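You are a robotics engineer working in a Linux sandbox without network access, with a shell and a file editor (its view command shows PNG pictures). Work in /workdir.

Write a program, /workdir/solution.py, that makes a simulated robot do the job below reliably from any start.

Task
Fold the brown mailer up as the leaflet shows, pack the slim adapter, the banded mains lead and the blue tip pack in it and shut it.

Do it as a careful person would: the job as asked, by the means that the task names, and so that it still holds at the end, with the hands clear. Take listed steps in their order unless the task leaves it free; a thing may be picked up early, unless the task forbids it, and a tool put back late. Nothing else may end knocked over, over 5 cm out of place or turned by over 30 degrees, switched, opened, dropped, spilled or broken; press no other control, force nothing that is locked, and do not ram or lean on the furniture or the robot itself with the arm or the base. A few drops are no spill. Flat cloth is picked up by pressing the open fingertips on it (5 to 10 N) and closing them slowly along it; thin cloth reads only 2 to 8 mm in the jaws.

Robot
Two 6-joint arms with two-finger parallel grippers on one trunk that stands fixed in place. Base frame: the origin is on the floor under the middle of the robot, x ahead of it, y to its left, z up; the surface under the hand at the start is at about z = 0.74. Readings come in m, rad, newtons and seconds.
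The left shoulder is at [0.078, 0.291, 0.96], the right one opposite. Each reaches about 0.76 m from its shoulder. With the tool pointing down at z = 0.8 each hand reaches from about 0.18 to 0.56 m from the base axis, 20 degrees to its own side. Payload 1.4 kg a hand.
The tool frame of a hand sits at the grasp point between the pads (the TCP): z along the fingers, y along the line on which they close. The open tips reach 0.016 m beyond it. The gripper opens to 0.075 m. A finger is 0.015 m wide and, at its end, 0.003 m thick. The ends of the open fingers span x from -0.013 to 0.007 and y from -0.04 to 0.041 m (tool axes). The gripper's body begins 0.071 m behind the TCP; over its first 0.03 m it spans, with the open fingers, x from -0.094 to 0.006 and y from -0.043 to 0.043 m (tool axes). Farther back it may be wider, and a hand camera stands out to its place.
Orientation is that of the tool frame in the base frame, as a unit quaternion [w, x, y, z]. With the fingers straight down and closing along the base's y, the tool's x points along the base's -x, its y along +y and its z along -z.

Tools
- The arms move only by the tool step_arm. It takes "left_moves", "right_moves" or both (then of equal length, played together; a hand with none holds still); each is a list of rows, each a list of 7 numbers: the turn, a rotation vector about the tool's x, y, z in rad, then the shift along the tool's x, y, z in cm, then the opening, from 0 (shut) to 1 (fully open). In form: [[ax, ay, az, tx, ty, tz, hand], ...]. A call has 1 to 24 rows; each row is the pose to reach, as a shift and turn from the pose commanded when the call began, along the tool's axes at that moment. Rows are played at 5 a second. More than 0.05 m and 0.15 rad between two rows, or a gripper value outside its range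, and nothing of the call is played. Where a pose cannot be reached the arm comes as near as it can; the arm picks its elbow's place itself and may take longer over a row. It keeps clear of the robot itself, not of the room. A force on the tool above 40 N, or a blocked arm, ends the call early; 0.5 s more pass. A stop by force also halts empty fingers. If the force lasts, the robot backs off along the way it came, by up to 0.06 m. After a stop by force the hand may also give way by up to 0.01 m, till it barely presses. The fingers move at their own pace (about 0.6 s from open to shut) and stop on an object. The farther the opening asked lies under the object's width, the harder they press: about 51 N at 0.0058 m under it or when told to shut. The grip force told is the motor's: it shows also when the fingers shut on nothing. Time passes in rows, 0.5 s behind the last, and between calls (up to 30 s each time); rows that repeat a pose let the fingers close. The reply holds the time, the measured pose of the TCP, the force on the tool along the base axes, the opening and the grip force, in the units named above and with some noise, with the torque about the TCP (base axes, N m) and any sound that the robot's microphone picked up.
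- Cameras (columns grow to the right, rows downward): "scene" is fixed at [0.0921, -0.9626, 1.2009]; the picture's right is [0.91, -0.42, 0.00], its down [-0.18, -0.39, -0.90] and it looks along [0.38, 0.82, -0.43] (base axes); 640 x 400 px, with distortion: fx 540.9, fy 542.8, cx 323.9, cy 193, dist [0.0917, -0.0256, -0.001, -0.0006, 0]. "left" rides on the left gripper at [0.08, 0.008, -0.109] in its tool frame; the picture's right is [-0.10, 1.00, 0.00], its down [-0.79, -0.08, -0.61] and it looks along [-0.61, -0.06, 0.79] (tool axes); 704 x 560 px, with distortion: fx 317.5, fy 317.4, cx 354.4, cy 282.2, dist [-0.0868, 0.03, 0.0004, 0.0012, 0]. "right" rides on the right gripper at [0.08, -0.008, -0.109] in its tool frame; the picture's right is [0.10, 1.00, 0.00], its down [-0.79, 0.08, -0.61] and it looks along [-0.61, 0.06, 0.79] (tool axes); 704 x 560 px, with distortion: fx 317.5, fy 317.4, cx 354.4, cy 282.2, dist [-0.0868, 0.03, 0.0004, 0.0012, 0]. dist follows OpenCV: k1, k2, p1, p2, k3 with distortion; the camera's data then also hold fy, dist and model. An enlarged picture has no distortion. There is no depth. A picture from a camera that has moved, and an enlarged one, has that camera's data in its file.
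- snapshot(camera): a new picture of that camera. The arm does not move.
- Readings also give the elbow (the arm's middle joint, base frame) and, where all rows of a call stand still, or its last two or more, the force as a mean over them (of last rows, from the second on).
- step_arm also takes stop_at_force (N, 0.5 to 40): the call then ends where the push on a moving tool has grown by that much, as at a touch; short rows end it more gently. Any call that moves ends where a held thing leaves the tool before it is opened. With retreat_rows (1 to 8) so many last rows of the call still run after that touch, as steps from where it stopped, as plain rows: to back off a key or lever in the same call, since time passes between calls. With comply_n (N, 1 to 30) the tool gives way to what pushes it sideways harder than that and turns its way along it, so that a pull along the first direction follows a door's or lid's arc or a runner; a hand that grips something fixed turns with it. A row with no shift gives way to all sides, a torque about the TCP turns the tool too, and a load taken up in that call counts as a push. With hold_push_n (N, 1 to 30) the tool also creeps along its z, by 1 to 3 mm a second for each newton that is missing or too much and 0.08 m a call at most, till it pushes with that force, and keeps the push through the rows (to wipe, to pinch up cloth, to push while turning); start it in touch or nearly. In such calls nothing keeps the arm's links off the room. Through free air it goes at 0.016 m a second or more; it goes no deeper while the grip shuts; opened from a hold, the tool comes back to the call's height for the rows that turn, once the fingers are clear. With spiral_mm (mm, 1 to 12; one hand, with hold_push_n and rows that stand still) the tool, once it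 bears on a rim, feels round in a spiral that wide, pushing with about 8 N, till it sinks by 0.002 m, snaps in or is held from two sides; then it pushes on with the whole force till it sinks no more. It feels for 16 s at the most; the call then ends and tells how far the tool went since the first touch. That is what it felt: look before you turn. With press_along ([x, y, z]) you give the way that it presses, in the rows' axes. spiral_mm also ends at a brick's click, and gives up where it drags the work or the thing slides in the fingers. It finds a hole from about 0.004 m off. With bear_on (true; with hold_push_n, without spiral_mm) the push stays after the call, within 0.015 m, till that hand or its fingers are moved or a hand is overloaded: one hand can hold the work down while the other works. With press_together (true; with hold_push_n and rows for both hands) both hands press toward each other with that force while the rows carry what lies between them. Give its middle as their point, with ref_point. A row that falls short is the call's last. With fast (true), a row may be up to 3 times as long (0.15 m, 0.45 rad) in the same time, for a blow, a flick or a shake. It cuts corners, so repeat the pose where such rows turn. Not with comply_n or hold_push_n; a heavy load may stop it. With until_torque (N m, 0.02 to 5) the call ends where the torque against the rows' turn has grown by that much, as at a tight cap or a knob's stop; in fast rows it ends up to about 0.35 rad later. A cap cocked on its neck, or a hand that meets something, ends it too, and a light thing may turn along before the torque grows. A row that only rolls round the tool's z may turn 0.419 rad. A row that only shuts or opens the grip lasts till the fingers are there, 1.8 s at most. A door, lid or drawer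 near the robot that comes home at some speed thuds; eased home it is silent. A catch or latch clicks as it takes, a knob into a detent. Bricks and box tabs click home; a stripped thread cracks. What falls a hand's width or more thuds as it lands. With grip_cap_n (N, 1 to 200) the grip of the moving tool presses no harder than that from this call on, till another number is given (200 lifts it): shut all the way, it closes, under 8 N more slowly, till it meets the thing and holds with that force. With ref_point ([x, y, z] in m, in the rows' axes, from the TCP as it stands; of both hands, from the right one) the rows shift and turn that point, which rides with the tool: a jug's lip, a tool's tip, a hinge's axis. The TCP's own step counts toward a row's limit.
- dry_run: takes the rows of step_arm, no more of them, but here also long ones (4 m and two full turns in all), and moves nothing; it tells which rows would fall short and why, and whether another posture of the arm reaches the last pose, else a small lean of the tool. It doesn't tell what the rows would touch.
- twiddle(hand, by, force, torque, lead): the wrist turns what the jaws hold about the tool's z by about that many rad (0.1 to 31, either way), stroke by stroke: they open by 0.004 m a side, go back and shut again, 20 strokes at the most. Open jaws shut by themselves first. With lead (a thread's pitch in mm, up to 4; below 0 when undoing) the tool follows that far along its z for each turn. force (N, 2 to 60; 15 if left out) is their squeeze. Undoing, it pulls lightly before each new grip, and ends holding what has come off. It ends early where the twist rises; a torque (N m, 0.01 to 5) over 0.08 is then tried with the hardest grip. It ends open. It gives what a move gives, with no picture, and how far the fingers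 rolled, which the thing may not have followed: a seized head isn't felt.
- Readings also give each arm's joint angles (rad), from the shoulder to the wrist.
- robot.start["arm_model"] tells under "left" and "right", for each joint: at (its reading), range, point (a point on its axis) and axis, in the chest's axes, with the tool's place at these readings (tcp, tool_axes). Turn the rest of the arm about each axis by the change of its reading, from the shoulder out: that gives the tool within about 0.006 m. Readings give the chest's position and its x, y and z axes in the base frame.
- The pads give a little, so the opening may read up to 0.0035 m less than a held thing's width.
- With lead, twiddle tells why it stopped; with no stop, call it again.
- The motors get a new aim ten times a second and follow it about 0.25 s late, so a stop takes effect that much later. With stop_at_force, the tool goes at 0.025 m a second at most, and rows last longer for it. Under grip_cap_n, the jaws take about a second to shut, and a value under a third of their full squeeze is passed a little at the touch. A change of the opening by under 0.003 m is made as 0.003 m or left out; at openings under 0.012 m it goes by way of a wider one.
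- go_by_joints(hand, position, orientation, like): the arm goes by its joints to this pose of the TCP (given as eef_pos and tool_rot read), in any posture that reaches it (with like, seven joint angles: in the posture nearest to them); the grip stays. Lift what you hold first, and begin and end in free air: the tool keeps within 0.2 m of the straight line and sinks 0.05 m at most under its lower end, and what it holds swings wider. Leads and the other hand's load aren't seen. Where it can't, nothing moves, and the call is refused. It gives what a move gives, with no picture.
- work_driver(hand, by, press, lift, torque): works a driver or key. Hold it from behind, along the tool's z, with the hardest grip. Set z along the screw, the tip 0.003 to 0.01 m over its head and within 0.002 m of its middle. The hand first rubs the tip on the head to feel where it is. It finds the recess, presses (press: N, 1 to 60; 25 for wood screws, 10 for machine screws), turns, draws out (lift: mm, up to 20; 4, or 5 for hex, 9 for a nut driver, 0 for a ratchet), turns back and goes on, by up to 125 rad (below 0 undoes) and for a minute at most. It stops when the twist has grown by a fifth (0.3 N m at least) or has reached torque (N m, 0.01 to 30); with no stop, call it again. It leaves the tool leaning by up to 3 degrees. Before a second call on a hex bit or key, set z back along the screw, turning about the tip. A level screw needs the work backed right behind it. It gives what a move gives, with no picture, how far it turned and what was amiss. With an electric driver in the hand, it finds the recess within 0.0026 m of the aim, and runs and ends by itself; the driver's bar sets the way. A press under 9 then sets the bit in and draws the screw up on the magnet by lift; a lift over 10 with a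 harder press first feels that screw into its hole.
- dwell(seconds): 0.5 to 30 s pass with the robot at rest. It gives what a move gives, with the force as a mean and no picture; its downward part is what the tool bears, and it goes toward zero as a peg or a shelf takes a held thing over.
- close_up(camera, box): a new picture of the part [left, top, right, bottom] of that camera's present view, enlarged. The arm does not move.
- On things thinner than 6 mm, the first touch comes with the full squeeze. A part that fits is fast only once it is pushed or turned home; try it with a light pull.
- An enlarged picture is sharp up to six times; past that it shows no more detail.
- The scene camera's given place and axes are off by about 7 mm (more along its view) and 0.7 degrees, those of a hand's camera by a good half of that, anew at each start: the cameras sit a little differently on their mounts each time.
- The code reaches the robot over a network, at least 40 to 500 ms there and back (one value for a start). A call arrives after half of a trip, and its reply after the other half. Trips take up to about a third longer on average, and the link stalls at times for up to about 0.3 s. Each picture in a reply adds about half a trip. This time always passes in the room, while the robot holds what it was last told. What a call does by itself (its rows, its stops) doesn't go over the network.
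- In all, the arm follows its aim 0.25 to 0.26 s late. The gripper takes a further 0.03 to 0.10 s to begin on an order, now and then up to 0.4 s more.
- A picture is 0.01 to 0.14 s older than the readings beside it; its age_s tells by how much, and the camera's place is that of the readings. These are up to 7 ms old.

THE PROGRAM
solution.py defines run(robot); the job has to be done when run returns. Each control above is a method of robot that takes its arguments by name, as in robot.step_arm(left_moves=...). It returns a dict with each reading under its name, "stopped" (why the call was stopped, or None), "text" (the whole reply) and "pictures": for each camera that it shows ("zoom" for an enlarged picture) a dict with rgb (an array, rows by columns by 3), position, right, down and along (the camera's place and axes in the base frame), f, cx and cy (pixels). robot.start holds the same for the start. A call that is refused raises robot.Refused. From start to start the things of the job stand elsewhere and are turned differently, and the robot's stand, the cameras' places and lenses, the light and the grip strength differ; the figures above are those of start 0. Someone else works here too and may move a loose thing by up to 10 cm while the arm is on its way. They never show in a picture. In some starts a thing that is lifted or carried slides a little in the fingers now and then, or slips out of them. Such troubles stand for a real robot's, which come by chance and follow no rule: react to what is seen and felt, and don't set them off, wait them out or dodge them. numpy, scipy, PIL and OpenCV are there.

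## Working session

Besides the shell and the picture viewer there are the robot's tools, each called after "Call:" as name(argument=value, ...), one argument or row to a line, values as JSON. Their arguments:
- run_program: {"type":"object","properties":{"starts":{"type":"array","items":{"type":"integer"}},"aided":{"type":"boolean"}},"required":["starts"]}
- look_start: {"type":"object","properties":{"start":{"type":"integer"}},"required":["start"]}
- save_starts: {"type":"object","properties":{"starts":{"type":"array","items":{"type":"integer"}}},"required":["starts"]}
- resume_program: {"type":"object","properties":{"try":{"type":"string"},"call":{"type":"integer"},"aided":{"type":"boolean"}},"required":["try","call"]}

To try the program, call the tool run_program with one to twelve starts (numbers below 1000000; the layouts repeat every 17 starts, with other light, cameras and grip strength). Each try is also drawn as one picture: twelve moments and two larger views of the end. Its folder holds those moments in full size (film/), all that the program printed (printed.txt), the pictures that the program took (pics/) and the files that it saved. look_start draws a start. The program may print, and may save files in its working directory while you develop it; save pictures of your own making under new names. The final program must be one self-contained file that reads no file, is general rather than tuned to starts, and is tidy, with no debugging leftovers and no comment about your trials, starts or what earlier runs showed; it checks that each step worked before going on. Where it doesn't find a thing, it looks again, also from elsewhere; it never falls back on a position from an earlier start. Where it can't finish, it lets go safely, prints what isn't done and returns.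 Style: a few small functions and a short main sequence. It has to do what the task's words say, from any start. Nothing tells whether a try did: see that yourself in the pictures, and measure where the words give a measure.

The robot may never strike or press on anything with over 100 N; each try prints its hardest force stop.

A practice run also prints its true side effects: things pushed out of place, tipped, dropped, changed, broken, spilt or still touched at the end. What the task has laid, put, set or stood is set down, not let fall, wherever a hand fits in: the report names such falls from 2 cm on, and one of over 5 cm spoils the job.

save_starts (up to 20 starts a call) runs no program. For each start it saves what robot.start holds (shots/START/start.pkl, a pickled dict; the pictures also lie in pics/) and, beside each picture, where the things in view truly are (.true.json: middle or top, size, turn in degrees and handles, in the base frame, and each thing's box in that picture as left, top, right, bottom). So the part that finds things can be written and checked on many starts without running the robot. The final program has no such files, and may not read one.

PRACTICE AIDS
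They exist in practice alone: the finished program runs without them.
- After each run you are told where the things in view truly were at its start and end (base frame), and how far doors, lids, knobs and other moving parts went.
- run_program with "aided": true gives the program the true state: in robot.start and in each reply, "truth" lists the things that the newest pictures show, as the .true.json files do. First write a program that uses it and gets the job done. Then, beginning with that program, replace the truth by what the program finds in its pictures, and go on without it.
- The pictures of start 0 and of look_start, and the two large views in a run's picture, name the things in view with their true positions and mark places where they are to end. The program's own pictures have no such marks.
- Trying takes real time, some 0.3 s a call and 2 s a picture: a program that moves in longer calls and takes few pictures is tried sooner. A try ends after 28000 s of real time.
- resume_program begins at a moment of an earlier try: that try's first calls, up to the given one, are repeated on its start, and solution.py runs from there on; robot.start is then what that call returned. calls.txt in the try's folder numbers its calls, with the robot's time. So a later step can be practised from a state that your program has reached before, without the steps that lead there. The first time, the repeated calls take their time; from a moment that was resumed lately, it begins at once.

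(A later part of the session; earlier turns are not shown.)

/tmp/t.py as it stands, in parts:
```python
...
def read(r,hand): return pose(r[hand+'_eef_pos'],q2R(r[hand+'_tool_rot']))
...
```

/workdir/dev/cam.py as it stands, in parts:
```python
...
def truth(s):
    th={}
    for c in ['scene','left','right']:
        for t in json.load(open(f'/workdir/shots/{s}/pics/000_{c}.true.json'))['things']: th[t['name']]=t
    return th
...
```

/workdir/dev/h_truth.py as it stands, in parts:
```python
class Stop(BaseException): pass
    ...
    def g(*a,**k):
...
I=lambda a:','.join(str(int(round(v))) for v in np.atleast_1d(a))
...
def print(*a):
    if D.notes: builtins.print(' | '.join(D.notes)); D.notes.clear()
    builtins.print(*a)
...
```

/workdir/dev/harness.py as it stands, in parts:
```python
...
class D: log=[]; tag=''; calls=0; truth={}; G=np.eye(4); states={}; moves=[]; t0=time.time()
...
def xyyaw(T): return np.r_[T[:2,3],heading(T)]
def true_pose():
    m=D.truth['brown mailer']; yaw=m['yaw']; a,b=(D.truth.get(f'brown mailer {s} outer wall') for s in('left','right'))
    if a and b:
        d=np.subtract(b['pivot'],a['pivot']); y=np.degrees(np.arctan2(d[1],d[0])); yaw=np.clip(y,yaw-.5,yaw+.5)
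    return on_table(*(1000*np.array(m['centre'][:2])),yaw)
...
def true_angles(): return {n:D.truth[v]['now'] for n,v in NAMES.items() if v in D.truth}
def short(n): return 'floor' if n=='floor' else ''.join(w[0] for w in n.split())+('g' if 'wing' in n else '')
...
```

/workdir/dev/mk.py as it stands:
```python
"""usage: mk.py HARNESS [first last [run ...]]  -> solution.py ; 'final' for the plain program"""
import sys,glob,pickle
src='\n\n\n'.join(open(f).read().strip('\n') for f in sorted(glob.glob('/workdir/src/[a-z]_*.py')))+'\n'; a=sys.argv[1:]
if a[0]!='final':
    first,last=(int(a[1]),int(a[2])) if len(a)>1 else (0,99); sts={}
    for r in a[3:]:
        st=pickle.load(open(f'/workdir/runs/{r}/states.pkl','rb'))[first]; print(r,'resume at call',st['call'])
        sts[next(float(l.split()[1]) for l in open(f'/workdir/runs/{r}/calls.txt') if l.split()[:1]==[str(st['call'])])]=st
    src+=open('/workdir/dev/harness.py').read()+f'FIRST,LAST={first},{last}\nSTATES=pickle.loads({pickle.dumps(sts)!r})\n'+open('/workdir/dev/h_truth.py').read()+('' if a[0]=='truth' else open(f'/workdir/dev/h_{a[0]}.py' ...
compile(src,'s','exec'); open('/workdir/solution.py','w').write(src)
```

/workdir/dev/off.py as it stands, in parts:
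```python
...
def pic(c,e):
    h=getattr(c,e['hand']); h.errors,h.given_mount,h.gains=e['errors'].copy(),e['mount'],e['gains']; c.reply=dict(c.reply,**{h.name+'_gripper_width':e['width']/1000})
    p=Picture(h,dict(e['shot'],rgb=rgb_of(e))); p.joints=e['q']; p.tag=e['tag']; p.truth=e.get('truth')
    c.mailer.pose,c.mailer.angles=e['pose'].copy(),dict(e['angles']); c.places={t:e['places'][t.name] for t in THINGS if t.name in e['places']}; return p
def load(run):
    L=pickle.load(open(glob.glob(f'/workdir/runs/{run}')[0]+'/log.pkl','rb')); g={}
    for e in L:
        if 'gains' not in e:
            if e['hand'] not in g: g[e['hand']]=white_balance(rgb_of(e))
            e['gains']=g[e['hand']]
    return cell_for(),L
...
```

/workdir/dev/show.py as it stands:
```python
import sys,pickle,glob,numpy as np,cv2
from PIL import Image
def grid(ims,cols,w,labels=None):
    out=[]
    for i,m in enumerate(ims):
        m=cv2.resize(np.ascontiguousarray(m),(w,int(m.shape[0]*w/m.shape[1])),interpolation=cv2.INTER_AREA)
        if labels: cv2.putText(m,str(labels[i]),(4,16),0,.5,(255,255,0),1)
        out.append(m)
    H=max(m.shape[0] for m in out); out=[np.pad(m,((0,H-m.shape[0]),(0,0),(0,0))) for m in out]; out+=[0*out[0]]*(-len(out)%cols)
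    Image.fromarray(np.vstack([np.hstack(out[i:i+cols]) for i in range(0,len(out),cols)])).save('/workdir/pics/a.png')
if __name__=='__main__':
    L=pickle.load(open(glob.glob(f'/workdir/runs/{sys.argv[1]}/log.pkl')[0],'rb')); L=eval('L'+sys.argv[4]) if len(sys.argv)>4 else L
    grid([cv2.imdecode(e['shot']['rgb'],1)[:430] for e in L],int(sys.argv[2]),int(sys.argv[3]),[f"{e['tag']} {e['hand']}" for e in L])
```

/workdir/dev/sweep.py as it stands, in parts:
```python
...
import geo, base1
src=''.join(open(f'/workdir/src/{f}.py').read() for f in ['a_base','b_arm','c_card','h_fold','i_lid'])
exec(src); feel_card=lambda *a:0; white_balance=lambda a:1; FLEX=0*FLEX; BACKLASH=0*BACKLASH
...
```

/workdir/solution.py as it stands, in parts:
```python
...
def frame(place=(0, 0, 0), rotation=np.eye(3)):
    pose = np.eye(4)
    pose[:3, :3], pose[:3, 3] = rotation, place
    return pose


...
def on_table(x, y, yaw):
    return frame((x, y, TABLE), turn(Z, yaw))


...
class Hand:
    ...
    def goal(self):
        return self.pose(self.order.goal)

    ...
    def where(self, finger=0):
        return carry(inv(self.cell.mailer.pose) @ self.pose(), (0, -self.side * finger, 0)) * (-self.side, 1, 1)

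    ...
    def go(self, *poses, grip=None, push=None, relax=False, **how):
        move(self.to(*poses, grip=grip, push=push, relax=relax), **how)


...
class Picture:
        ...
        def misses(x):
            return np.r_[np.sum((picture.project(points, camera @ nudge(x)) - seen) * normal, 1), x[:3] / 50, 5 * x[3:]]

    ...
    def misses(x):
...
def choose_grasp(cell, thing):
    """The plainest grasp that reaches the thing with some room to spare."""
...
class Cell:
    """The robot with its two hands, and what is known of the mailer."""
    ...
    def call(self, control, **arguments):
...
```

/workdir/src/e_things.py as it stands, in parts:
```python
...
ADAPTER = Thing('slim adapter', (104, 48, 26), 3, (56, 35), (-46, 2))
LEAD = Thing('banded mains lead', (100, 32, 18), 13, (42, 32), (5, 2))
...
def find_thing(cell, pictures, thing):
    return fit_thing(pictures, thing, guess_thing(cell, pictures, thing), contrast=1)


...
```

```bash
cd /workdir/dev && sed 's#/workdir/src/#/workdir/dev/src_v149/#' sweep.py > sweep_old.py && (timeout 250 python3 sweep_old.py "[(385,0),(365,80)]" | grep -E "==|lower_lid|TROUBLE|press_lid") & cd /workdir/dev; cat > t77.py <<'EOF'
exec(open('t76.py').read().split('def job')[0])
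def job(run):
    global thing_evidence
    cv2.setNumThreads(1)
    c,L=load(run); L=[e for e in L if 'survey' in e['tag']][:10]
    if len(L)<10: return []
    errs={e['hand']:e['errors'] for e in load(run)[1] if 'square' in e['tag']}
    ps=[pic(c,dict(e,errors=errs.get(e['hand'],e['errors']))) for e in L]
    lead=find_thing(c,ps,LEAD); c.places={LEAD:lead} if lead is not None else {}
    out=[]
    for thing_evidence in old_ev,new_ev:
        r=find_thing(c,ps,ADAPTER); r2=find_thing(c,ps[2:6],ADAPTER); out+=[None if x is None else xyyaw(x).round() for x in (r,r2)]
    return [(run,*out)]
runs=[os.path.basename(os.path.dirname(f)) for f in sorted(glob.glob('/workdir/runs/14[0278]_*/log.pkl'))]
with mp.Pool(2) as P: R=sum(P.map(job,runs,1),[])
for r in R: print(*r)
EOF
time timeout 280 python3 t77.py; wait
```

```text
== 385 0 calls 366 rows 2042
   lower_lid:r  m0.17r4 PED(4, 'r', -5, -104, 98)
== 365 80 calls 366 rows 2038
   lower_lid:r  m0.01l6 plate39 told35('l', 'cam') PED(1, 'r', -5, -109, 102)
real	0m4.753s
user	0m3.424s
sys	0m1.834s
```

```bash
cd /workdir/dev && python3 - <<'EOF'
exec(open('off.py').read())
c,L=load('148_start42'); print([(e['call'],e['tag'],e['hand'][0]) for e in L[:30]])
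EOF
sed -i "s/\[:10\]$//; s/if len(L)<10/if len(L)<6/" t77.py; time timeout 280 python3 t77.py
```

```text
[(2, '0.survey', 'l'), (3, '0.survey', 'r'), (7, '0.survey', 'l'), (8, '0.survey', 'r'), (10, '0.survey', 'l'), (11, '0.survey', 'r'), (13, '0.survey', 'l'), (14, '0.survey', 'r'), (17, '1.square', 'l'), (19, '1.square', 'l'), (21, '1.square', 'l'), (29, '1.square', 'l'), (33, '1.square', 'l'), (35, '1.square', 'l'), (39, '1.square', 'l'), (41, '1.square', 'l'), (45, '1.square', 'l'), (47, '1.square', 'l'), (51, '1.square', 'l'), (53, '1.square', 'l'), (57, '1.square', 'l'), (59, '1.square', 'l'), (61, '1.square', 'l'), (65, '1.square', 'l'), (67, '1.square', 'l'), (71, '1.square', 'l'), (73, '1.square', 'l'), (77, '1.square', 'l'), (79, '1.square', 'l')]
140_start51 [411. 270. 170.] [410. 270. 170.] [411. 270. 170.] [411. 270. 170.]
142_start16 [401. 391. 134.] [400. 392. 134.] [401. 391. 134.] [400. 392. 134.]
142_start18 [369. 416.   2.] [369. 416.   2.] [369. 416.   2.] [369. 416.   2.]
142_start26 [373. 349. 115.] [373. 349. 116.] [373. 349. 115.] [373. 349. 116.]
142_start3 [295. 536.  -4.] [295. 536.  -4.] [295. 536.  -4.] [295. 536.  -4.]
142_start30 [294. 320. 126.] [293. 322. 125.] [294. 320. 126.] [295. 320. 126.]
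142_start31 [325. 320.  22.] [325. 321.  21.] [325. 320.  22.] [325. 321.  21.]
142_start32 [312. 482.   4.] [312. 482.   4.] [312. 482.   4.] [312. 482.   4.]
142_start39 [329. 269. 164.] [330. 269. 163.] [328. 269. 164.] [330. 269. 162.]
142_start51 [411. 269. 171.] [409. 270. 170.] [411. 270. 171.] [410. 269. 170.]
147_start68 [412. 269. 170.] [411. 270. 170.] [412. 269. 170.] [411. 270. 170.]
148_start34 [411. 270. 172.] [411. 270. 172.] [412. 270. 171.] [412. 270. 170.]
148_start35 [370. 415.   2.] [369. 416.   2.] [370. 415.   2.] [369. 416.   2.]
148_start36 [258. 275.  59.] None [257. 273.  57.] [258. 274.  59.]
148_start37 [294. 536.  -4.] [294. 536.  -4.] [294. 536.  -4.] [294. 536.  -4.]
148_start38 [330. 301.  65.] [331. 302.  64.] [330. 301.  65.] [331. 302.  64.]
148_start39 [329. 268. 164.] [330. 269. 164.] [328. 268. 163.] [330. 269. 163.]
148_start40 [326. 338.   1.] [326. 340.   0.] [326. 338.   1.] [326. 340.   0.]
148_start41 [367. 276.  72.] [367. 276.  70.] [367. 276.  72.] [367. 276.  70.]
148_start42 [455. 450. 151.] [456. 449. 152.] [455. 450. 151.] [456. 449. 152.]
148_start43 [374. 347. 114.] [374. 347. 114.] [374. 347. 114.] [374. 347. 114.]
148_start44 [333. 469. 100.] [333. 469. 101.] [333. 469. 100.] [333. 469. 100.]
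148_start45 [460. 257.  79.] [460. 256.  79.] [460. 257.  79.] [460. 256.  77.]
real	1m3.078s
user	1m54.295s
sys	0m4.444s
```

```bash
cd /workdir && python3 - <<'EOF'
import json,glob
plan={59:('escape',None),82:('none',None),100:('curl','slim adapter'),101:('escape',None),102:('up','banded mains lead'),103:('ahead',None),104:('back','blue tip pack'),105:('escape',None),106:('curl',None),107:('up',None),108:('side','slim adapter'),109:('short',None)}
V={}
for s,v in plan.items():
    f=(glob.glob(f'shots/{s}/pics/*left.json')+glob.glob(f'runs/149_start{s}/pics/000_left.json'))
    f=[x for x in f if 'true' not in x][0]; V[tuple(json.load(open(f))['position'])]=v
open('dev/h_lid2.py','w').write(f'VAR={V!r}\n'+'''
def variant():
    p=np.array(D.cell.robot.start['pictures']['left']['position']); return VAR[min(VAR,key=lambda k:norm(p-k))]
_oe=on_edge
def on_edge(hand,lid,tuck,gap,off=0):
    v=variant()[0] if hand.cell.attempt==0 else ''
    if v=='curl' and lid>=9 and off==0: tuck=min(tuck,62)
    if v=='escape' and lid==55: hand.go(frame(45*Z)@hand.goal(),push=0,grip=35,hold=2)
    pose,grip=_oe(hand,lid,tuck,gap,off)
    return frame({'up':10*Z,'ahead':-10*X,'back':10*X,'side':14*Y}.get(v,0*X))@pose,grip
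_ol=on_lid
def on_lid(panel,x,y,z=1.5,**a):
    return _ol(panel,x,y,z,**a)+(32*Z if panel=='lid' and D.cell.attempt==0 and variant()[0]=='short' else 0)
D.trace=[]
_mv=move
def move(*legs,**k):
    _mv(*legs,**k)
    if 'lower_lid' in D.tag:
        c=legs[0].hand.cell; c.call('snapshot',camera='scene'); A=true_angles()
        D.trace.append(f"{D.calls} #{c.attempt} {legs[0].hand.name[0]} at {I(legs[0].hand.where())} w{legs[0].hand.width:.0f} box {I(xyyaw(inv(c.mailer.pose)@D.G@true_pose()))} tilt {D.truth['brown mailer'].get('tilt')} "+' '.join(f"{short(n)}{A.get(n,0):.0f}" for n in ('lid','tuck','front','back','left wing','right wing')))
        open('trace.txt','w').write('\\n'.join(D.trace))
D.fake=0
_ci=close_in
def close_in(g):
    if 'pack' in D.tag.split(':')[0] and g.thing.name==variant()[1] and D.fake<3:
        D.fake+=1; D.notes.append(f'fake miss {I(g[2:])}'); return False
    return _ci(g)
_sv=survey
def survey(c): print('variant',variant()); _sv(c)
''')
print(V)
EOF
python3 dev/mk.py lid2 && python3 - <<'EOF'
import pickle,sys
sys.path.insert(0,'/workdir'); import importlib.util
sp=importlib.util.spec_from_file_location('s','/workdir/solution.py'); m=importlib.util.module_from_spec(sp); sp.loader.exec_module(m)
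class R: 
    Refused=RuntimeError
    start=pickle.load(open('/workdir/shots/104/start.pkl','rb'))
c=m.Cell(R); print(m.variant(), c.misses); c.mailer.pose=c.station
print(m.on_edge(c.right,26,118,4)[1], m.on_lid('lid',0,203,0,lid=80))
c.places[m.PACK]=m.on_table(350,350,10); g=m.choose_grasp(c,m.PACK); print(g[2:]); c.misses[g]=3; print(m.choose_grasp(c,m.PACK)[2:])
c.places[m.ADAPTER]=m.on_table(352,519,87); g=m.choose_grasp(c,m.ADAPTER); print(g[2:]); c.misses[g]=3; print(m.choose_grasp(c,m.ADAPTER)[2:])
EOF
```

```text
{(0.1786, 0.3057, 1.1198): ('escape', None), (0.2159, 0.1612, 1.088): ('none', None), (0.1923, 0.2966, 1.1017): ('curl', 'slim adapter'), (0.2336, 0.251, 1.0947): ('escape', None), (0.2212, 0.1539, 1.1119): ('up', 'banded mains lead'), (0.2219, 0.1515, 1.0916): ('ahead', None), (0.262, 0.208, 1.057): ('back', 'blue tip pack'), (0.209, 0.3555, 1.0567): ('escape', None), (0.2029, 0.1874, 1.1084): ('curl', None), (0.1998, 0.1921, 1.1205): ('up', None), (0.2423, 0.2387, 1.0567): ('side', 'slim adapter'), (0.2399, 0.1078, 1.0573): ('short', None)}
('back', 'blue tip pack') Counter()
46.0 [ 0.  -5.7 83.3]
(0, 0, 15, 0)
(0, 0, 5, 0)
(0, -25, 15, 0)
(0, 0, 15, 0)
```

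Call:
run_program(
  starts=[59,82,100,101,102,103,104,105,106,107,108,109],
  aided=true,
)

```text
start 59: the simulator could not run this start; take another

start 82: the simulator could not run this start; take another

start 100: the program ran to its end; ended at 1132 s after 691 calls; force stops 0; side effects: none; picture: runs/150_start100/film.png
truly, at the start (base frame, m): brown mailer middle [0.364, 0.13, 0.741], turned -119.0 degrees; slim adapter middle [0.307, 0.48, 0.753], turned -176.0 degrees; brown mailer inside top [0.367, 0.128, 0.743], turned -119.0 degrees; banded mains lead middle [0.466, 0.464, 0.749], turned 108.0 degrees; blue tip pack middle [0.368, -0.137, 0.749], turned 19.0 degrees; brown mailer right outer wall middle [0.297, 0.009, 0.741], turned to 0.0 degrees (shut 90.0, open 0.0); brown mailer right wall top middle [0.279, -0.023, 0.741], turned to 0.0 degrees (shut 90.0, open 0.0); brown mailer right front ear middle [0.217, 0.064, 0.741], turned to -0.0 degrees (shut 90.0, open 0.0); brown mailer right inner wall middle [0.261, -0.056, 0.741], turned to 0.0 degrees (shut 90.0, open 0.0); brown mailer right back ear middle [0.386, -0.03, 0.741], turned to 0.0 degrees (shut 90.0, open 0.0); brown mailer front wall middle [0.278, 0.177, 0.741], turned to 0.0 degrees (shut 90.0, open 0.0); brown mailer left front ear middle [0.341, 0.289, 0.741], turned to -0.0 degrees (shut 90.0, open 0.0); brown mailer back wall middle [0.45, 0.082, 0.741], turned to -0.0 degrees (shut 90.0, open 0.0); brown mailer left outer wall middle [0.43, 0.25, 0.741], turned to 0.0 degrees (shut 90.0, open 0.0); brown mailer left wall top middle [0.448, 0.283, 0.741], turned to 0.0 degrees (shut 90.0, open 0.0); brown mailer right lid wing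 middle [0.478, -0.067, 0.741], turned to 0.0 degrees (shut 90.0, open 0.0)
truly, at the end (base frame, m): brown mailer right wall top middle [0.361, -0.025, 0.81], turned to 89.4 degrees (shut 90.0, open 0.0); brown mailer left wall top middle [0.36, 0.175, 0.809], turned to 92.8 degrees (shut 90.0, open 0.0); brown mailer right front ear middle [0.325, -0.025, 0.775], turned to 89.6 degrees (shut 90.0, open 0.0); brown mailer right outer wall middle [0.361, -0.028, 0.776], turned to 89.6 degrees (shut 90.0, open 0.0); brown mailer right lid wing middle [0.361, -0.015, 0.782], turned to 94.0 degrees (shut 90.0, open 0.0); brown mailer left front ear middle [0.324, 0.175, 0.775], turned to 89.6 degrees (shut 90.0, open 0.0); brown mailer left outer wall middle [0.36, 0.179, 0.776], turned to 89.6 degrees (shut 90.0, open 0.0); brown mailer right inner wall middle [0.36, -0.021, 0.776], turned to 90.0 degrees (shut 90.0, open 0.0); brown mailer left lid wing middle [0.36, 0.165, 0.782], turned to 94.2 degrees (shut 90.0, open 0.0); brown mailer left inner wall middle [0.36, 0.172, 0.776], turned to 86.6 degrees (shut 90.0, open 0.0); brown mailer lid middle [0.361, 0.075, 0.807], turned to 91.3 degrees (shut 90.0, open 0.0); brown mailer front wall middle [0.296, 0.075, 0.775], turned to 89.3 degrees (shut 90.0, open 0.0); brown mailer tuck flap middle [0.299, 0.075, 0.774], turned to 88.3 degrees (shut 90.0, open 0.0); brown mailer back wall middle [0.424, 0.075, 0.776], turned to 90.8 degrees (shut 90.0, open 0.0); tape measure middle [0.445, 0.625, 0.773], turned -20.0 degrees; leaflet middle [0.675, -0.308, 0.873], turned -86.0 degrees
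truly, parts that move: brown mailer right outer wall turns from 90 (shut) to 0 (open) degrees: 0 at the start, -0.1 to 90.4 on the way, 89.6 at the end; brown mailer right wall top turns from 90 (shut) to 0 (open) degrees: 0 at the start, -1.4 to 99.2 on the way, 89.4 at the end; brown mailer right front ear turns from 90 (shut) to 0 (open) degrees: -0 at the start, -75.3 to 164.4 on the way, 89.6 at the end; brown mailer right inner wall turns from 90 (shut) to 0 (open) degrees: 0 at the start, 0 to 103.5 on the way, 90 at the end; brown mailer right back ear turns from 90 (shut) to 0 (open) degrees: 0 at the start, -0.1 to 172 on the way, 89.6 at the end; brown mailer front wall turns from 90 (shut) to 0 (open) degrees: 0 at the start, 0 to 160.7 on the way, 89.3 at the end; brown mailer left front ear turns from 90 (shut) to 0 (open) degrees: -0 at the start, -75.3 to 162.5 on the way, 89.6 at the end; brown mailer back wall turns from 90 (shut) to 0 (open) degrees: -0 at the start, -0.1 to 91.1 on the way, 90.8 at the end
variant ('curl', 'slim adapter')
cal 0.3 | set adapter 29 0,-25,15,0 ok off -6,2,180 tilt0 | set lead 45 0,-25,15,0 ok off -4,-9,-3 tilt0 | set pack 61 0,0,15,0 ok off -1,0,-1 tilt0 | drag 46,22,29 | cal 0.6 | drag 12,1,6 | cal 0.5
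station 365,80 at 368,83,-91 gauge 5,1,0 [8, 10, 10]
2 riw16 | 3 rbe7 | 3#1 rbe16 | 4 liw18 | 5 lbe8 | 5#1 lbe20 | 6 f10 | 7 f44 | 7#1 f86 rfe-36 lfe-35 | 8 f81 rfe86 | 9 f74 lfe85 | 10 f86 | 11 rbe91 | 12 lbe90 | 13 b88 | STOP 354 2 (right hand): the held thing left the tool; the comma | 358 click, click | 13 f88 row90 rwt66 riw94 moved -4,-1,-3 | 14 b90 | 404 click, click | 14 low90 lwt70 liw98 | 15  | 16  !rwt90 !lwt90 !liw90 | fake miss 0,-25,15,0 | fake miss 0,-25,15,0 | fake miss 0,-25,15,0 | set adapter 469 0,0,15,0 ok off 3,-1,-180 tilt0 | set adapter 486 0,-25,15,0 ok off 3,-2,180 tilt0 | 17#4  !rwt90 !lwt90 !liw90 | set lead 506 0,-25,15,0 ok off 0,2,0 tilt0 | 18  !rwt90 !lwt90 !liw90 | set pack 526 0,0,15,0 ok off 2,-1,0 tilt0 | 19  !rwt90 !lwt90 !liw90 | 20 rwg62 lwg57 !rwt90 !lwt90 !liw90 | 21  !rwt90 !liw90 | 22 t58 !t64 !rwt90 !liw90 | 23 f74 l54 t46 !f91 !rwt90 !liw90 | 23#1 f92 l-6 t51 !rwt90 !lwt93 !liw86 | 23#1 l-6 t75 !rwt90 !lwt93 !liw86 | 23#1 l91 t100 !t89 !rwt89 !lwt93 !liw87 | 24 l91 !t88 !rwt89 !lwt93 !liw87
The mailer is folded, packed and shut.
t 1131 calls 691 real 4165

start 101: the program ran to its end; ended at 1076 s after 645 calls; force stops 0; side effects: none; picture: runs/150_start101/film.png
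truly, at the start (base frame, m): brown mailer middle [0.239, 0.024, 0.741], turned -89.0 degrees; slim adapter middle [0.406, 0.391, 0.753], turned 133.0 degrees; brown mailer inside top [0.243, 0.024, 0.743], turned -89.0 degrees; banded mains lead middle [0.566, 0.18, 0.749], turned -178.0 degrees; blue tip pack middle [0.362, -0.246, 0.749], turned 77.0 degrees; brown mailer left inner wall middle [0.235, 0.236, 0.741], turned to 0.0 degrees (shut 90.0, open 0.0); brown mailer left back ear middle [0.333, 0.155, 0.741], turned to 0.0 degrees (shut 90.0, open 0.0); brown mailer left wall top middle [0.235, 0.199, 0.741], turned to 0.0 degrees (shut 90.0, open 0.0); brown mailer right outer wall middle [0.242, -0.113, 0.741], turned to 0.0 degrees (shut 90.0, open 0.0); brown mailer left outer wall middle [0.236, 0.162, 0.741], turned to 0.0 degrees (shut 90.0, open 0.0); brown mailer right back ear middle [0.339, -0.103, 0.741], turned to 0.0 degrees (shut 90.0, open 0.0); brown mailer right wall top middle [0.243, -0.151, 0.741], turned to 0.0 degrees (shut 90.0, open 0.0); brown mailer back wall middle [0.337, 0.026, 0.741], turned to -0.0 degrees (shut 90.0, open 0.0); brown mailer left lid wing middle [0.432, 0.146, 0.741], turned to 0.0 degrees (shut 90.0, open 0.0); brown mailer right inner wall middle [0.244, -0.187, 0.741], turned to 0.0 degrees (shut 90.0, open 0.0); brown mailer right front ear middle [0.145, -0.107, 0.741], turned to -0.0 degrees (shut 90.0, open 0.0)
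truly, at the end (base frame, m): brown mailer middle [0.322, -0.006, 0.741], turned -90.0 degrees; brown mailer right wall top middle [0.323, -0.106, 0.81], turned to 86.9 degrees (shut 90.0, open 0.0); brown mailer left wall top middle [0.322, 0.094, 0.81], turned to 86.8 degrees (shut 90.0, open 0.0); brown mailer right lid wing middle [0.321, -0.096, 0.786], turned to 94.9 degrees (shut 90.0, open 0.0); brown mailer right outer wall middle [0.323, -0.11, 0.776], turned to 89.6 degrees (shut 90.0, open 0.0); brown mailer right inner wall middle [0.323, -0.102, 0.776], turned to 92.5 degrees (shut 90.0, open 0.0); brown mailer left lid wing middle [0.321, 0.084, 0.786], turned to 94.7 degrees (shut 90.0, open 0.0); brown mailer left outer wall middle [0.322, 0.097, 0.776], turned to 89.6 degrees (shut 90.0, open 0.0); brown mailer right front ear middle [0.287, -0.106, 0.775], turned to 89.6 degrees (shut 90.0, open 0.0); brown mailer left inner wall middle [0.322, 0.09, 0.776], turned to 92.6 degrees (shut 90.0, open 0.0); brown mailer left front ear middle [0.286, 0.094, 0.775], turned to 89.6 degrees (shut 90.0, open 0.0); brown mailer lid middle [0.323, -0.006, 0.811], turned to 87.3 degrees (shut 90.0, open 0.0); brown mailer back wall middle [0.386, -0.006, 0.776], turned to 91.0 degrees (shut 90.0, open 0.0); brown mailer tuck flap middle [0.261, -0.006, 0.783], turned to 92.3 degrees (shut 90.0, open 0.0); brown mailer front wall middle [0.258, -0.006, 0.775], turned to 89.3 degrees (shut 90.0, open 0.0); leaflet middle [0.634, -0.388, 0.873], turned -92.0 degrees
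truly, parts that move: brown mailer left inner wall turns from 90 (shut) to 0 (open) degrees: 0 at the start, 0 to 108.2 on the way, 92.6 at the end; brown mailer left back ear turns from 90 (shut) to 0 (open) degrees: 0 at the start, -0.1 to 172 on the way, 89.6 at the end; brown mailer left wall top turns from 90 (shut) to 0 (open) degrees: 0 at the start, -1.1 to 99.4 on the way, 86.8 at the end; brown mailer right outer wall turns from 90 (shut) to 0 (open) degrees: 0 at the start, -0.1 to 90.4 on the way, 89.6 at the end; brown mailer left outer wall turns from 90 (shut) to 0 (open) degrees: 0 at the start, -0.1 to 90.4 on the way, 89.6 at the end; brown mailer right back ear turns from 90 (shut) to 0 (open) degrees: 0 at the start, -0.1 to 172 on the way, 89.6 at the end; brown mailer right wall top turns from 90 (shut) to 0 (open) degrees: 0 at the start, -0.9 to 99 on the way, 86.9 at the end; brown mailer back wall turns from 90 (shut) to 0 (open) degrees: -0 at the start, -0.1 to 91.1 on the way, 91 at the end
variant ('escape', None)
cal 0.5 | set adapter 29 180,-25,15,0 ok off 2,-2,3 tilt0 | set lead 45 0,-25,15,0 ok off 2,-7,177 tilt0 | set pack 62 0,0,15,0 ok off -2,-1,0 tilt0 | drag 25,151,-1 | cal 0.7
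station 385,0 at 375,2,-90 gauge -5,-2,-1 [8, 10]
2 riw17 | 3 rbe10 | 3#1 rbe20 | 4 liw14 | 5 lbe10 | 5#1 lbe21 | 6 f11 | 7 f44 | 7#1 f85 rfe-36 lfe-36 | 8 rfe84 | 9 f76 lfe86 | 10 f86 | 11 rbe90 | 12 lbe90 | 13 b90 moved 3,-11,0 | 334 click, click | 13 row90 rwt78 riw84 !riw99 | 14 b90 !riw100 | 377 click, click | 14 low90 lwt64 liw100 !riw99 | 15  !riw99 | 16  !lwt87 !liw92 | set adapter 437 180,-25,15,0 ok off 1,2,0 tilt0 | 17  !lwt87 !liw92 | set lead 458 0,-25,15,0 ok off 7,3,-179 tilt0 | 18  !lwt87 !liw92 | set pack 479 0,0,15,0 ok off -3,0,2 tilt0 | 19  !lwt87 !liw92 | 20 rwg60 lwg59 !riw92 !lwt87 !liw93 | 21  !riw92 !lwt87 !liw93 | 22 t60 moved 1,10,1 !riw92 !lwt87 !liw93 | 23 l22 t84 moved 5,-84,-2 !t77 !riw92 !lwt87 !liw93 | 23#1 l-4 t71 !riw92 !lwt87 !liw92 | 23#1 l-4 t75 !riw92 !lwt87 !liw92 | 23#1 l84 t94 !riw92 !lwt87 !liw93 | 24 l90 t88 !t92 !riw92 !lwt87 !liw93
The mailer is folded, packed and shut.
t 1075 calls 645 real 3960

start 102: the simulator could not run this start; take another

start 103: the program ran to its end; ended at 1085 s after 553 calls; force stops 0; side effects: none; picture: runs/150_start103/film.png
truly, at the start (base frame, m): brown mailer middle [0.286, -0.053, 0.741], turned -58.0 degrees; slim adapter middle [0.378, 0.418, 0.753], turned -177.0 degrees; brown mailer inside top [0.29, -0.05, 0.743], turned -58.0 degrees; banded mains lead middle [0.322, 0.277, 0.749], turned -10.0 degrees; blue tip pack middle [0.323, -0.346, 0.749], turned -148.0 degrees; brown mailer right outer wall middle [0.359, -0.169, 0.741], turned to 0.0 degrees (shut 90.0, open 0.0); brown mailer back wall middle [0.37, 0.0, 0.741], turned to -0.0 degrees (shut 90.0, open 0.0); brown mailer right back ear middle [0.437, -0.11, 0.741], turned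 to 0.0 degrees (shut 90.0, open 0.0); brown mailer front wall middle [0.204, -0.105, 0.741], turned to 0.0 degrees (shut 90.0, open 0.0); brown mailer right wall top middle [0.379, -0.201, 0.741], turned to 0.0 degrees (shut 90.0, open 0.0); brown mailer left back ear middle [0.3, 0.108, 0.741], turned to 0.0 degrees (shut 90.0, open 0.0); brown mailer right front ear middle [0.273, -0.213, 0.741], turned to -0.0 degrees (shut 90.0, open 0.0); brown mailer left lid wing middle [0.389, 0.151, 0.741], turned to 0.0 degrees (shut 90.0, open 0.0); brown mailer right inner wall middle [0.399, -0.232, 0.741], turned to 0.0 degrees (shut 90.0, open 0.0); brown mailer left wall top middle [0.194, 0.096, 0.741], turned to 0.0 degrees (shut 90.0, open 0.0); brown mailer left outer wall middle [0.213, 0.064, 0.741], turned to 0.0 degrees (shut 90.0, open 0.0)
truly, at the end (base frame, m): brown mailer right wall top middle [0.376, -0.023, 0.81], turned to 88.4 degrees (shut 90.0, open 0.0); brown mailer left wall top middle [0.38, 0.177, 0.809], turned to 91.0 degrees (shut 90.0, open 0.0); brown mailer right front ear middle [0.341, -0.023, 0.775], turned to 89.6 degrees (shut 90.0, open 0.0); brown mailer right outer wall middle [0.376, -0.027, 0.776], turned to 89.6 degrees (shut 90.0, open 0.0); brown mailer right lid wing middle [0.377, -0.013, 0.782], turned to 96.0 degrees (shut 90.0, open 0.0); brown mailer right inner wall middle [0.376, -0.02, 0.776], turned to 91.0 degrees (shut 90.0, open 0.0); brown mailer left front ear middle [0.344, 0.177, 0.775], turned to 89.6 degrees (shut 90.0, open 0.0); brown mailer left outer wall middle [0.38, 0.18, 0.776], turned to 89.6 degrees (shut 90.0, open 0.0); brown mailer left lid wing middle [0.381, 0.166, 0.782], turned to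 95.8 degrees (shut 90.0, open 0.0); brown mailer left inner wall middle [0.38, 0.173, 0.776], turned to 88.4 degrees (shut 90.0, open 0.0); brown mailer lid middle [0.379, 0.077, 0.807], turned to 91.5 degrees (shut 90.0, open 0.0); brown mailer front wall middle [0.314, 0.078, 0.775], turned to 89.4 degrees (shut 90.0, open 0.0); brown mailer tuck flap middle [0.317, 0.078, 0.774], turned to 88.1 degrees (shut 90.0, open 0.0); brown mailer back wall middle [0.442, 0.076, 0.776], turned to 90.6 degrees (shut 90.0, open 0.0); tape measure middle [0.395, 0.525, 0.773], turned -20.0 degrees; sticky notes middle [0.59, 0.39, 0.765], turned -104.0 degrees
truly, parts that move: brown mailer right outer wall turns from 90 (shut) to 0 (open) degrees: 0 at the start, -0.1 to 90.4 on the way, 89.6 at the end; brown mailer back wall turns from 90 (shut) to 0 (open) degrees: -0 at the start, -0.1 to 91.1 on the way, 90.6 at the end; brown mailer right back ear turns from 90 (shut) to 0 (open) degrees: 0 at the start, 0 to 172 on the way, 89.6 at the end; brown mailer front wall turns from 90 (shut) to 0 (open) degrees: 0 at the start, 0 to 160.6 on the way, 89.4 at the end; brown mailer right wall top turns from 90 (shut) to 0 (open) degrees: 0 at the start, -0.8 to 99.5 on the way, 88.4 at the end; brown mailer left back ear turns from 90 (shut) to 0 (open) degrees: 0 at the start, -0.1 to 172 on the way, 89.6 at the end; brown mailer right front ear turns from 90 (shut) to 0 (open) degrees: -0 at the start, -75.1 to 161 on the way, 89.6 at the end; brown mailer left lid wing turns from 90 (shut) to 0 (open) degrees: 0 at the start, 0 to 172 on the way, 95.8 at the end
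variant ('ahead', None)
cal 0.6 | set adapter 29 0,-25,15,0 ok off -3,1,-179 tilt0 | set lead 45 180,25,15,0 ok off 6,4,-180 tilt0 | drag -69,143,-32 | cal 0.7 | drag -10,10,-6 | cal 0.7
station 365,80 at 368,79,-89 gauge -6,-1,0 [8, 10, 10]
2 riw14 | 3 rbe10 | 3#1 rbe19 | 4 liw18 | 5 f-3 lbe12 | 5#1 lbe19 | 6 f12 | 7 f42 | 7#1 f87 rfe-36 lfe-36 | 8 f81 rfe86 | 9 f76 lfe87 | 10 f88 | 11 rbe91 | 12 lbe92 | 13 b89 ERR -3,6,0 | STOP 337 2 (right hand): the held thing left the tool; the comma | 342 click, click | STOP 343 4 (right hand): the held thing left the tool; the comma | 13 row90 rwt73 riw90 moved -2,1,-4 ERR -2,5,0 !riw99 | 14 b90 !riw99 | 386 click, click | 14 low89 lwt76 liw88 ERR -1,6,0 !riw98 !liw97 | 15  | set adapter 429 0,-25,15,0 ok off 0,-1,178 tilt0 | 16  | set lead 449 180,-25,15,0 ok off 1,-1,178 tilt0 | 17  | set pack 469 0,0,15,0 ok off 0,-1,-180 tilt0 | 18  | 19 rwg60 lwg58 | 20  | 21 t61 | 22 l102 t95 !l91 !t88 | 23 l102 !l92 !t88
The mailer is folded, packed and shut.
t 1083 calls 553 real 3950

start 104: the program ran to its end; ended at 1080 s after 552 calls; force stops 0; side effects: none; picture: runs/150_start104/film.png
truly, at the start (base frame, m): brown mailer middle [0.336, -0.01, 0.741], turned -95.0 degrees; slim adapter middle [0.248, 0.276, 0.753], turned 60.0 degrees; brown mailer inside top [0.339, -0.01, 0.743], turned -95.0 degrees; banded mains lead middle [0.398, 0.32, 0.749], turned 82.0 degrees; blue tip pack middle [0.345, -0.441, 0.749], turned 60.0 degrees; brown mailer left inner wall middle [0.354, 0.201, 0.741], turned to 0.0 degrees (shut 90.0, open 0.0); brown mailer left wall top middle [0.351, 0.165, 0.741], turned to 0.0 degrees (shut 90.0, open 0.0); brown mailer left outer wall middle [0.347, 0.127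, 0.741], turned to 0.0 degrees (shut 90.0, open 0.0); brown mailer left front ear middle [0.25, 0.127, 0.741], turned to -0.0 degrees (shut 90.0, open 0.0); brown mailer left back ear middle [0.443, 0.11, 0.741], turned to 0.0 degrees (shut 90.0, open 0.0); brown mailer right front ear middle [0.228, -0.129, 0.741], turned to -0.0 degrees (shut 90.0, open 0.0); brown mailer right outer wall middle [0.324, -0.147, 0.741], turned to 0.0 degrees (shut 90.0, open 0.0); brown mailer right wall top middle [0.32, -0.184, 0.741], turned to 0.0 degrees (shut 90.0, open 0.0); brown mailer front wall middle [0.238, -0.001, 0.741], turned to 0.0 degrees (shut 90.0, open 0.0); brown mailer right inner wall middle [0.317, -0.22, 0.741], turned to 0.0 degrees (shut 90.0, open 0.0); brown mailer left lid wing middle [0.54, 0.091, 0.741], turned to 0.0 degrees (shut 90.0, open 0.0)
truly, at the end (base frame, m): brown mailer middle [0.359, 0.077, 0.741], turned -91.0 degrees; slim adapter middle [0.366, 0.126, 0.756], turned -4.0 degrees; brown mailer right wall top middle [0.357, -0.023, 0.81], turned to 86.4 degrees (shut 90.0, open 0.0); brown mailer left wall top middle [0.362, 0.177, 0.81], turned to 89.2 degrees (shut 90.0, open 0.0); brown mailer right lid wing middle [0.357, -0.013, 0.783], turned to 94.8 degrees (shut 90.0, open 0.0); brown mailer right front ear middle [0.321, -0.022, 0.775], turned to 89.6 degrees (shut 90.0, open 0.0); brown mailer right outer wall middle [0.357, -0.026, 0.776], turned to 89.6 degrees (shut 90.0, open 0.0); brown mailer right inner wall middle [0.357, -0.019, 0.776], turned to 92.9 degrees (shut 90.0, open 0.0); brown mailer left front ear middle [0.326, 0.178, 0.775], turned to 89.6 degrees (shut 90.0, open 0.0); brown mailer left lid wing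 middle [0.361, 0.167, 0.783], turned to 94.8 degrees (shut 90.0, open 0.0); brown mailer left outer wall middle [0.362, 0.181, 0.776], turned to 89.6 degrees (shut 90.0, open 0.0); brown mailer left inner wall middle [0.361, 0.174, 0.776], turned to 90.2 degrees (shut 90.0, open 0.0); brown mailer lid middle [0.36, 0.077, 0.809], turned to 89.6 degrees (shut 90.0, open 0.0); brown mailer tuck flap middle [0.298, 0.079, 0.777], turned to 90.0 degrees (shut 90.0, open 0.0); brown mailer front wall middle [0.295, 0.079, 0.775], turned to 89.3 degrees (shut 90.0, open 0.0); brown mailer back wall middle [0.423, 0.076, 0.776], turned to 91.0 degrees (shut 90.0, open 0.0)
truly, parts that move: brown mailer left inner wall turns from 90 (shut) to 0 (open) degrees: 0 at the start, 0 to 108.3 on the way, 90.2 at the end; brown mailer left wall top turns from 90 (shut) to 0 (open) degrees: 0 at the start, -1.2 to 98.7 on the way, 89.2 at the end; brown mailer left outer wall turns from 90 (shut) to 0 (open) degrees: 0 at the start, -0.1 to 90.4 on the way, 89.6 at the end; brown mailer left front ear turns from 90 (shut) to 0 (open) degrees: -0 at the start, -74.1 to 161.8 on the way, 89.6 at the end; brown mailer left back ear turns from 90 (shut) to 0 (open) degrees: 0 at the start, 0 to 172 on the way, 89.6 at the end; brown mailer right front ear turns from 90 (shut) to 0 (open) degrees: -0 at the start, -74.1 to 163.9 on the way, 89.6 at the end; brown mailer right outer wall turns from 90 (shut) to 0 (open) degrees: 0 at the start, -0.1 to 90.4 on the way, 89.6 at the end; brown mailer right wall top turns from 90 (shut) to 0 (open) degrees: 0 at the start, -1.2 to 99.6 on the way, 86.4 at the end
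variant ('back', 'blue tip pack')
cal 0.4 | set adapter 29 0,25,5,0 ok off -2,5,-2 tilt0 | set lead 45 0,-25,15,0 ok off -1,1,-5 tilt0 | drag -96,20,6 | cal 0.6 | drag -11,-5,1 | cal 0.7
station 365,80 at 368,78,-90 gauge 4,-8,-2 [8, 10, 10]
2 riw14 | 3 rbe14 | 4 liw16 | 5 lbe10 | 5#1 lbe20 | 6 f9 | 7 f44 | 7#1 f86 rfe-36 lfe-36 | 8 f82 rfe89 | 9 f74 lfe87 | 10 f87 | 11 rbe93 | 12 lbe93 | 13 b89 | STOP 325 2 (right hand): the held thing left the tool; the comma | 330 click, click | 13 row90 rwt80 riw80 moved -2,-1,-3 !riw99 | 14 b90 !riw100 | STOP 371 2 (left hand): the held thing left the tool; the comman | STOP 372 1 (left hand): the held thing left the tool; the comman | 377 click, click | 14 low89 lwt66 liw100 moved 2,7,0 ERR 0,7,0 !riw98 | 15  ERR 0,6,0 !riw93 !lwt90 !liw90 | set adapter 420 0,-25,15,0 ok off 2,-1,0 tilt0 | 16  !riw93 !lwt90 !liw90 | set lead 441 180,-25,15,0 ok off -1,-4,4 tilt0 | 17  !riw93 !lwt90 !liw90 | fake miss 0,0,15,0 | fake miss 0,0,15,0 | fake miss 0,0,15,0 | set pack 468 180,0,15,0 ok off -3,0,1 tilt0 | 18#3  !riw93 !lwt90 !liw90 | 19 rwg60 lwg60 !riw93 !lwt90 !liw90 | 20  !riw93 !lwt89 !liw90 | 21 t57 !t67 !riw93 !lwt89 !liw90 | 22 l88 t104 moved 4,-8,-2 !t95 !riw93 !lwt89 !liw90 | 23 l95 t100 !l90 !t90 !riw93 !lwt89 !liw90
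The mailer is folded, packed and shut.
t 1078 calls 552 real 3898

start 105: the simulator could not run this start; take another

start 106: the simulator could not run this start; take another

start 107: the simulator could not run this start; take another

start 108: the simulator could not run this start; take another

start 109: the program ran to its end; ended at 1020 s after 604 calls; force stops 0; side effects: none; picture: runs/150_start109/film.png
truly, at the start (base frame, m): brown mailer middle [0.348, -0.08, 0.741], turned -88.0 degrees; slim adapter middle [0.368, 0.275, 0.753], turned -109.0 degrees; brown mailer inside top [0.352, -0.08, 0.743], turned -88.0 degrees; banded mains lead middle [0.486, 0.251, 0.749], turned 69.0 degrees; blue tip pack middle [0.344, -0.424, 0.749], turned -116.0 degrees; brown mailer left wall top middle [0.342, 0.095, 0.741], turned to 0.0 degrees (shut 90.0, open 0.0); brown mailer right outer wall middle [0.352, -0.217, 0.741], turned to 0.0 degrees (shut 90.0, open 0.0); brown mailer left inner wall middle [0.341, 0.132, 0.741], turned to 0.0 degrees (shut 90.0, open 0.0); brown mailer left outer wall middle [0.343, 0.058, 0.741], turned to 0.0 degrees (shut 90.0, open 0.0); brown mailer right wall top middle [0.353, -0.254, 0.741], turned to 0.0 degrees (shut 90.0, open 0.0); brown mailer right front ear middle [0.255, -0.212, 0.741], turned to -0.0 degrees (shut 90.0, open 0.0); brown mailer left front ear middle [0.247, 0.046, 0.741], turned to -0.0 degrees (shut 90.0, open 0.0); brown mailer right inner wall middle [0.355, -0.291, 0.741], turned to 0.0 degrees (shut 90.0, open 0.0); brown mailer right back ear middle [0.449, -0.205, 0.741], turned to 0.0 degrees (shut 90.0, open 0.0); brown mailer left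 back ear middle [0.44, 0.052, 0.741], turned to 0.0 degrees (shut 90.0, open 0.0); brown mailer front wall middle [0.25, -0.083, 0.741], turned to 0.0 degrees (shut 90.0, open 0.0)
truly, at the end (base frame, m): brown mailer middle [0.362, -0.011, 0.741], turned -99.0 degrees; slim adapter middle [0.37, 0.037, 0.756], turned 169.0 degrees; brown mailer right wall top middle [0.346, -0.11, 0.81], turned to 89.3 degrees (shut 90.0, open 0.0); brown mailer left wall top middle [0.377, 0.088, 0.81], turned to 90.0 degrees (shut 90.0, open 0.0); brown mailer right lid wing middle [0.347, -0.1, 0.785], turned to 94.8 degrees (shut 90.0, open 0.0); brown mailer right outer wall middle [0.346, -0.114, 0.776], turned to 89.6 degrees (shut 90.0, open 0.0); brown mailer right inner wall middle [0.347, -0.106, 0.776], turned to 90.1 degrees (shut 90.0, open 0.0); brown mailer right front ear middle [0.311, -0.105, 0.775], turned to 89.6 degrees (shut 90.0, open 0.0); brown mailer left front ear middle [0.342, 0.093, 0.775], turned to 89.6 degrees (shut 90.0, open 0.0); brown mailer left lid wing middle [0.374, 0.078, 0.785], turned to 94.4 degrees (shut 90.0, open 0.0); brown mailer left outer wall middle [0.377, 0.091, 0.776], turned to 89.6 degrees (shut 90.0, open 0.0); brown mailer left inner wall middle [0.376, 0.084, 0.776], turned to 89.4 degrees (shut 90.0, open 0.0); brown mailer lid middle [0.362, -0.011, 0.811], turned to 87.7 degrees (shut 90.0, open 0.0); brown mailer tuck flap middle [0.301, -0.002, 0.782], turned to 91.9 degrees (shut 90.0, open 0.0); brown mailer back wall middle [0.424, -0.021, 0.776], turned to 91.0 degrees (shut 90.0, open 0.0); brown mailer front wall middle [0.298, -0.001, 0.775], turned to 89.3 degrees (shut 90.0, open 0.0)
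truly, parts that move: brown mailer left wall top turns from 90 (shut) to 0 (open) degrees: 0 at the start, -0.9 to 99.5 on the way, 90 at the end; brown mailer right outer wall turns from 90 (shut) to 0 (open) degrees: 0 at the start, -0.1 to 90.4 on the way, 89.6 at the end; brown mailer left inner wall turns from 90 (shut) to 0 (open) degrees: 0 at the start, 0 to 107.1 on the way, 89.4 at the end; brown mailer left outer wall turns from 90 (shut) to 0 (open) degrees: 0 at the start, -0.1 to 90.4 on the way, 89.6 at the end; brown mailer right wall top turns from 90 (shut) to 0 (open) degrees: 0 at the start, -0.8 to 98.9 on the way, 89.3 at the end; brown mailer right front ear turns from 90 (shut) to 0 (open) degrees: -0 at the start, -76.5 to 161 on the way, 89.6 at the end; brown mailer left front ear turns from 90 (shut) to 0 (open) degrees: -0 at the start, -76.5 to 162.6 on the way, 89.6 at the end; brown mailer right inner wall turns from 90 (shut) to 0 (open) degrees: 0 at the start, 0 to 107 on the way, 90.1 at the end
variant ('short', None)
cal 0.3 | set adapter 29 0,-25,15,0 ok off -1,-2,-179 tilt0 | set lead 45 0,-25,15,0 ok off -1,-5,-3 tilt0 | drag -79,41,-2 | cal 0.7
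station 385,0 at 386,-11,-88 gauge 0,1,0 [8, 10]
2 riw16 | 3 rbe10 | 3#1 rbe18 | 4 liw16 | 5 lbe12 | 5#1 lbe22 | 6 f12 | 7 f40 | 7#1 f86 rfe-36 lfe-36 | 8 f81 rfe84 | 9 f74 lfe86 | 10 f86 | 11 rbe91 | 12 lbe90 | 13 b90 | 314 click, click | 13 f88 row90 rwt72 riw95 | 14 b90 | 357 click, click | 14 low90 lwt76 liw85 !liw99 | 15  | set adapter 399 0,-25,15,0 ok off 1,0,179 tilt0 | 16  | set lead 419 0,-25,15,0 ok off 1,3,0 tilt0 | 17  | set pack 439 0,0,15,0 ok off 1,0,-180 tilt0 | 18  | 19 rwg58 lwg59 | 20  | 21 t60 | 22 l42 t71 moved 0,-31,-8 | 22#1 l-1 t56 !t63 | 22#1 l-3 t72 | 22#1 f90 l96 t82 !l82 !t96 | 23 l92 t88
The mailer is folded, packed and shut.
t 1019 calls 604 real 3999
```

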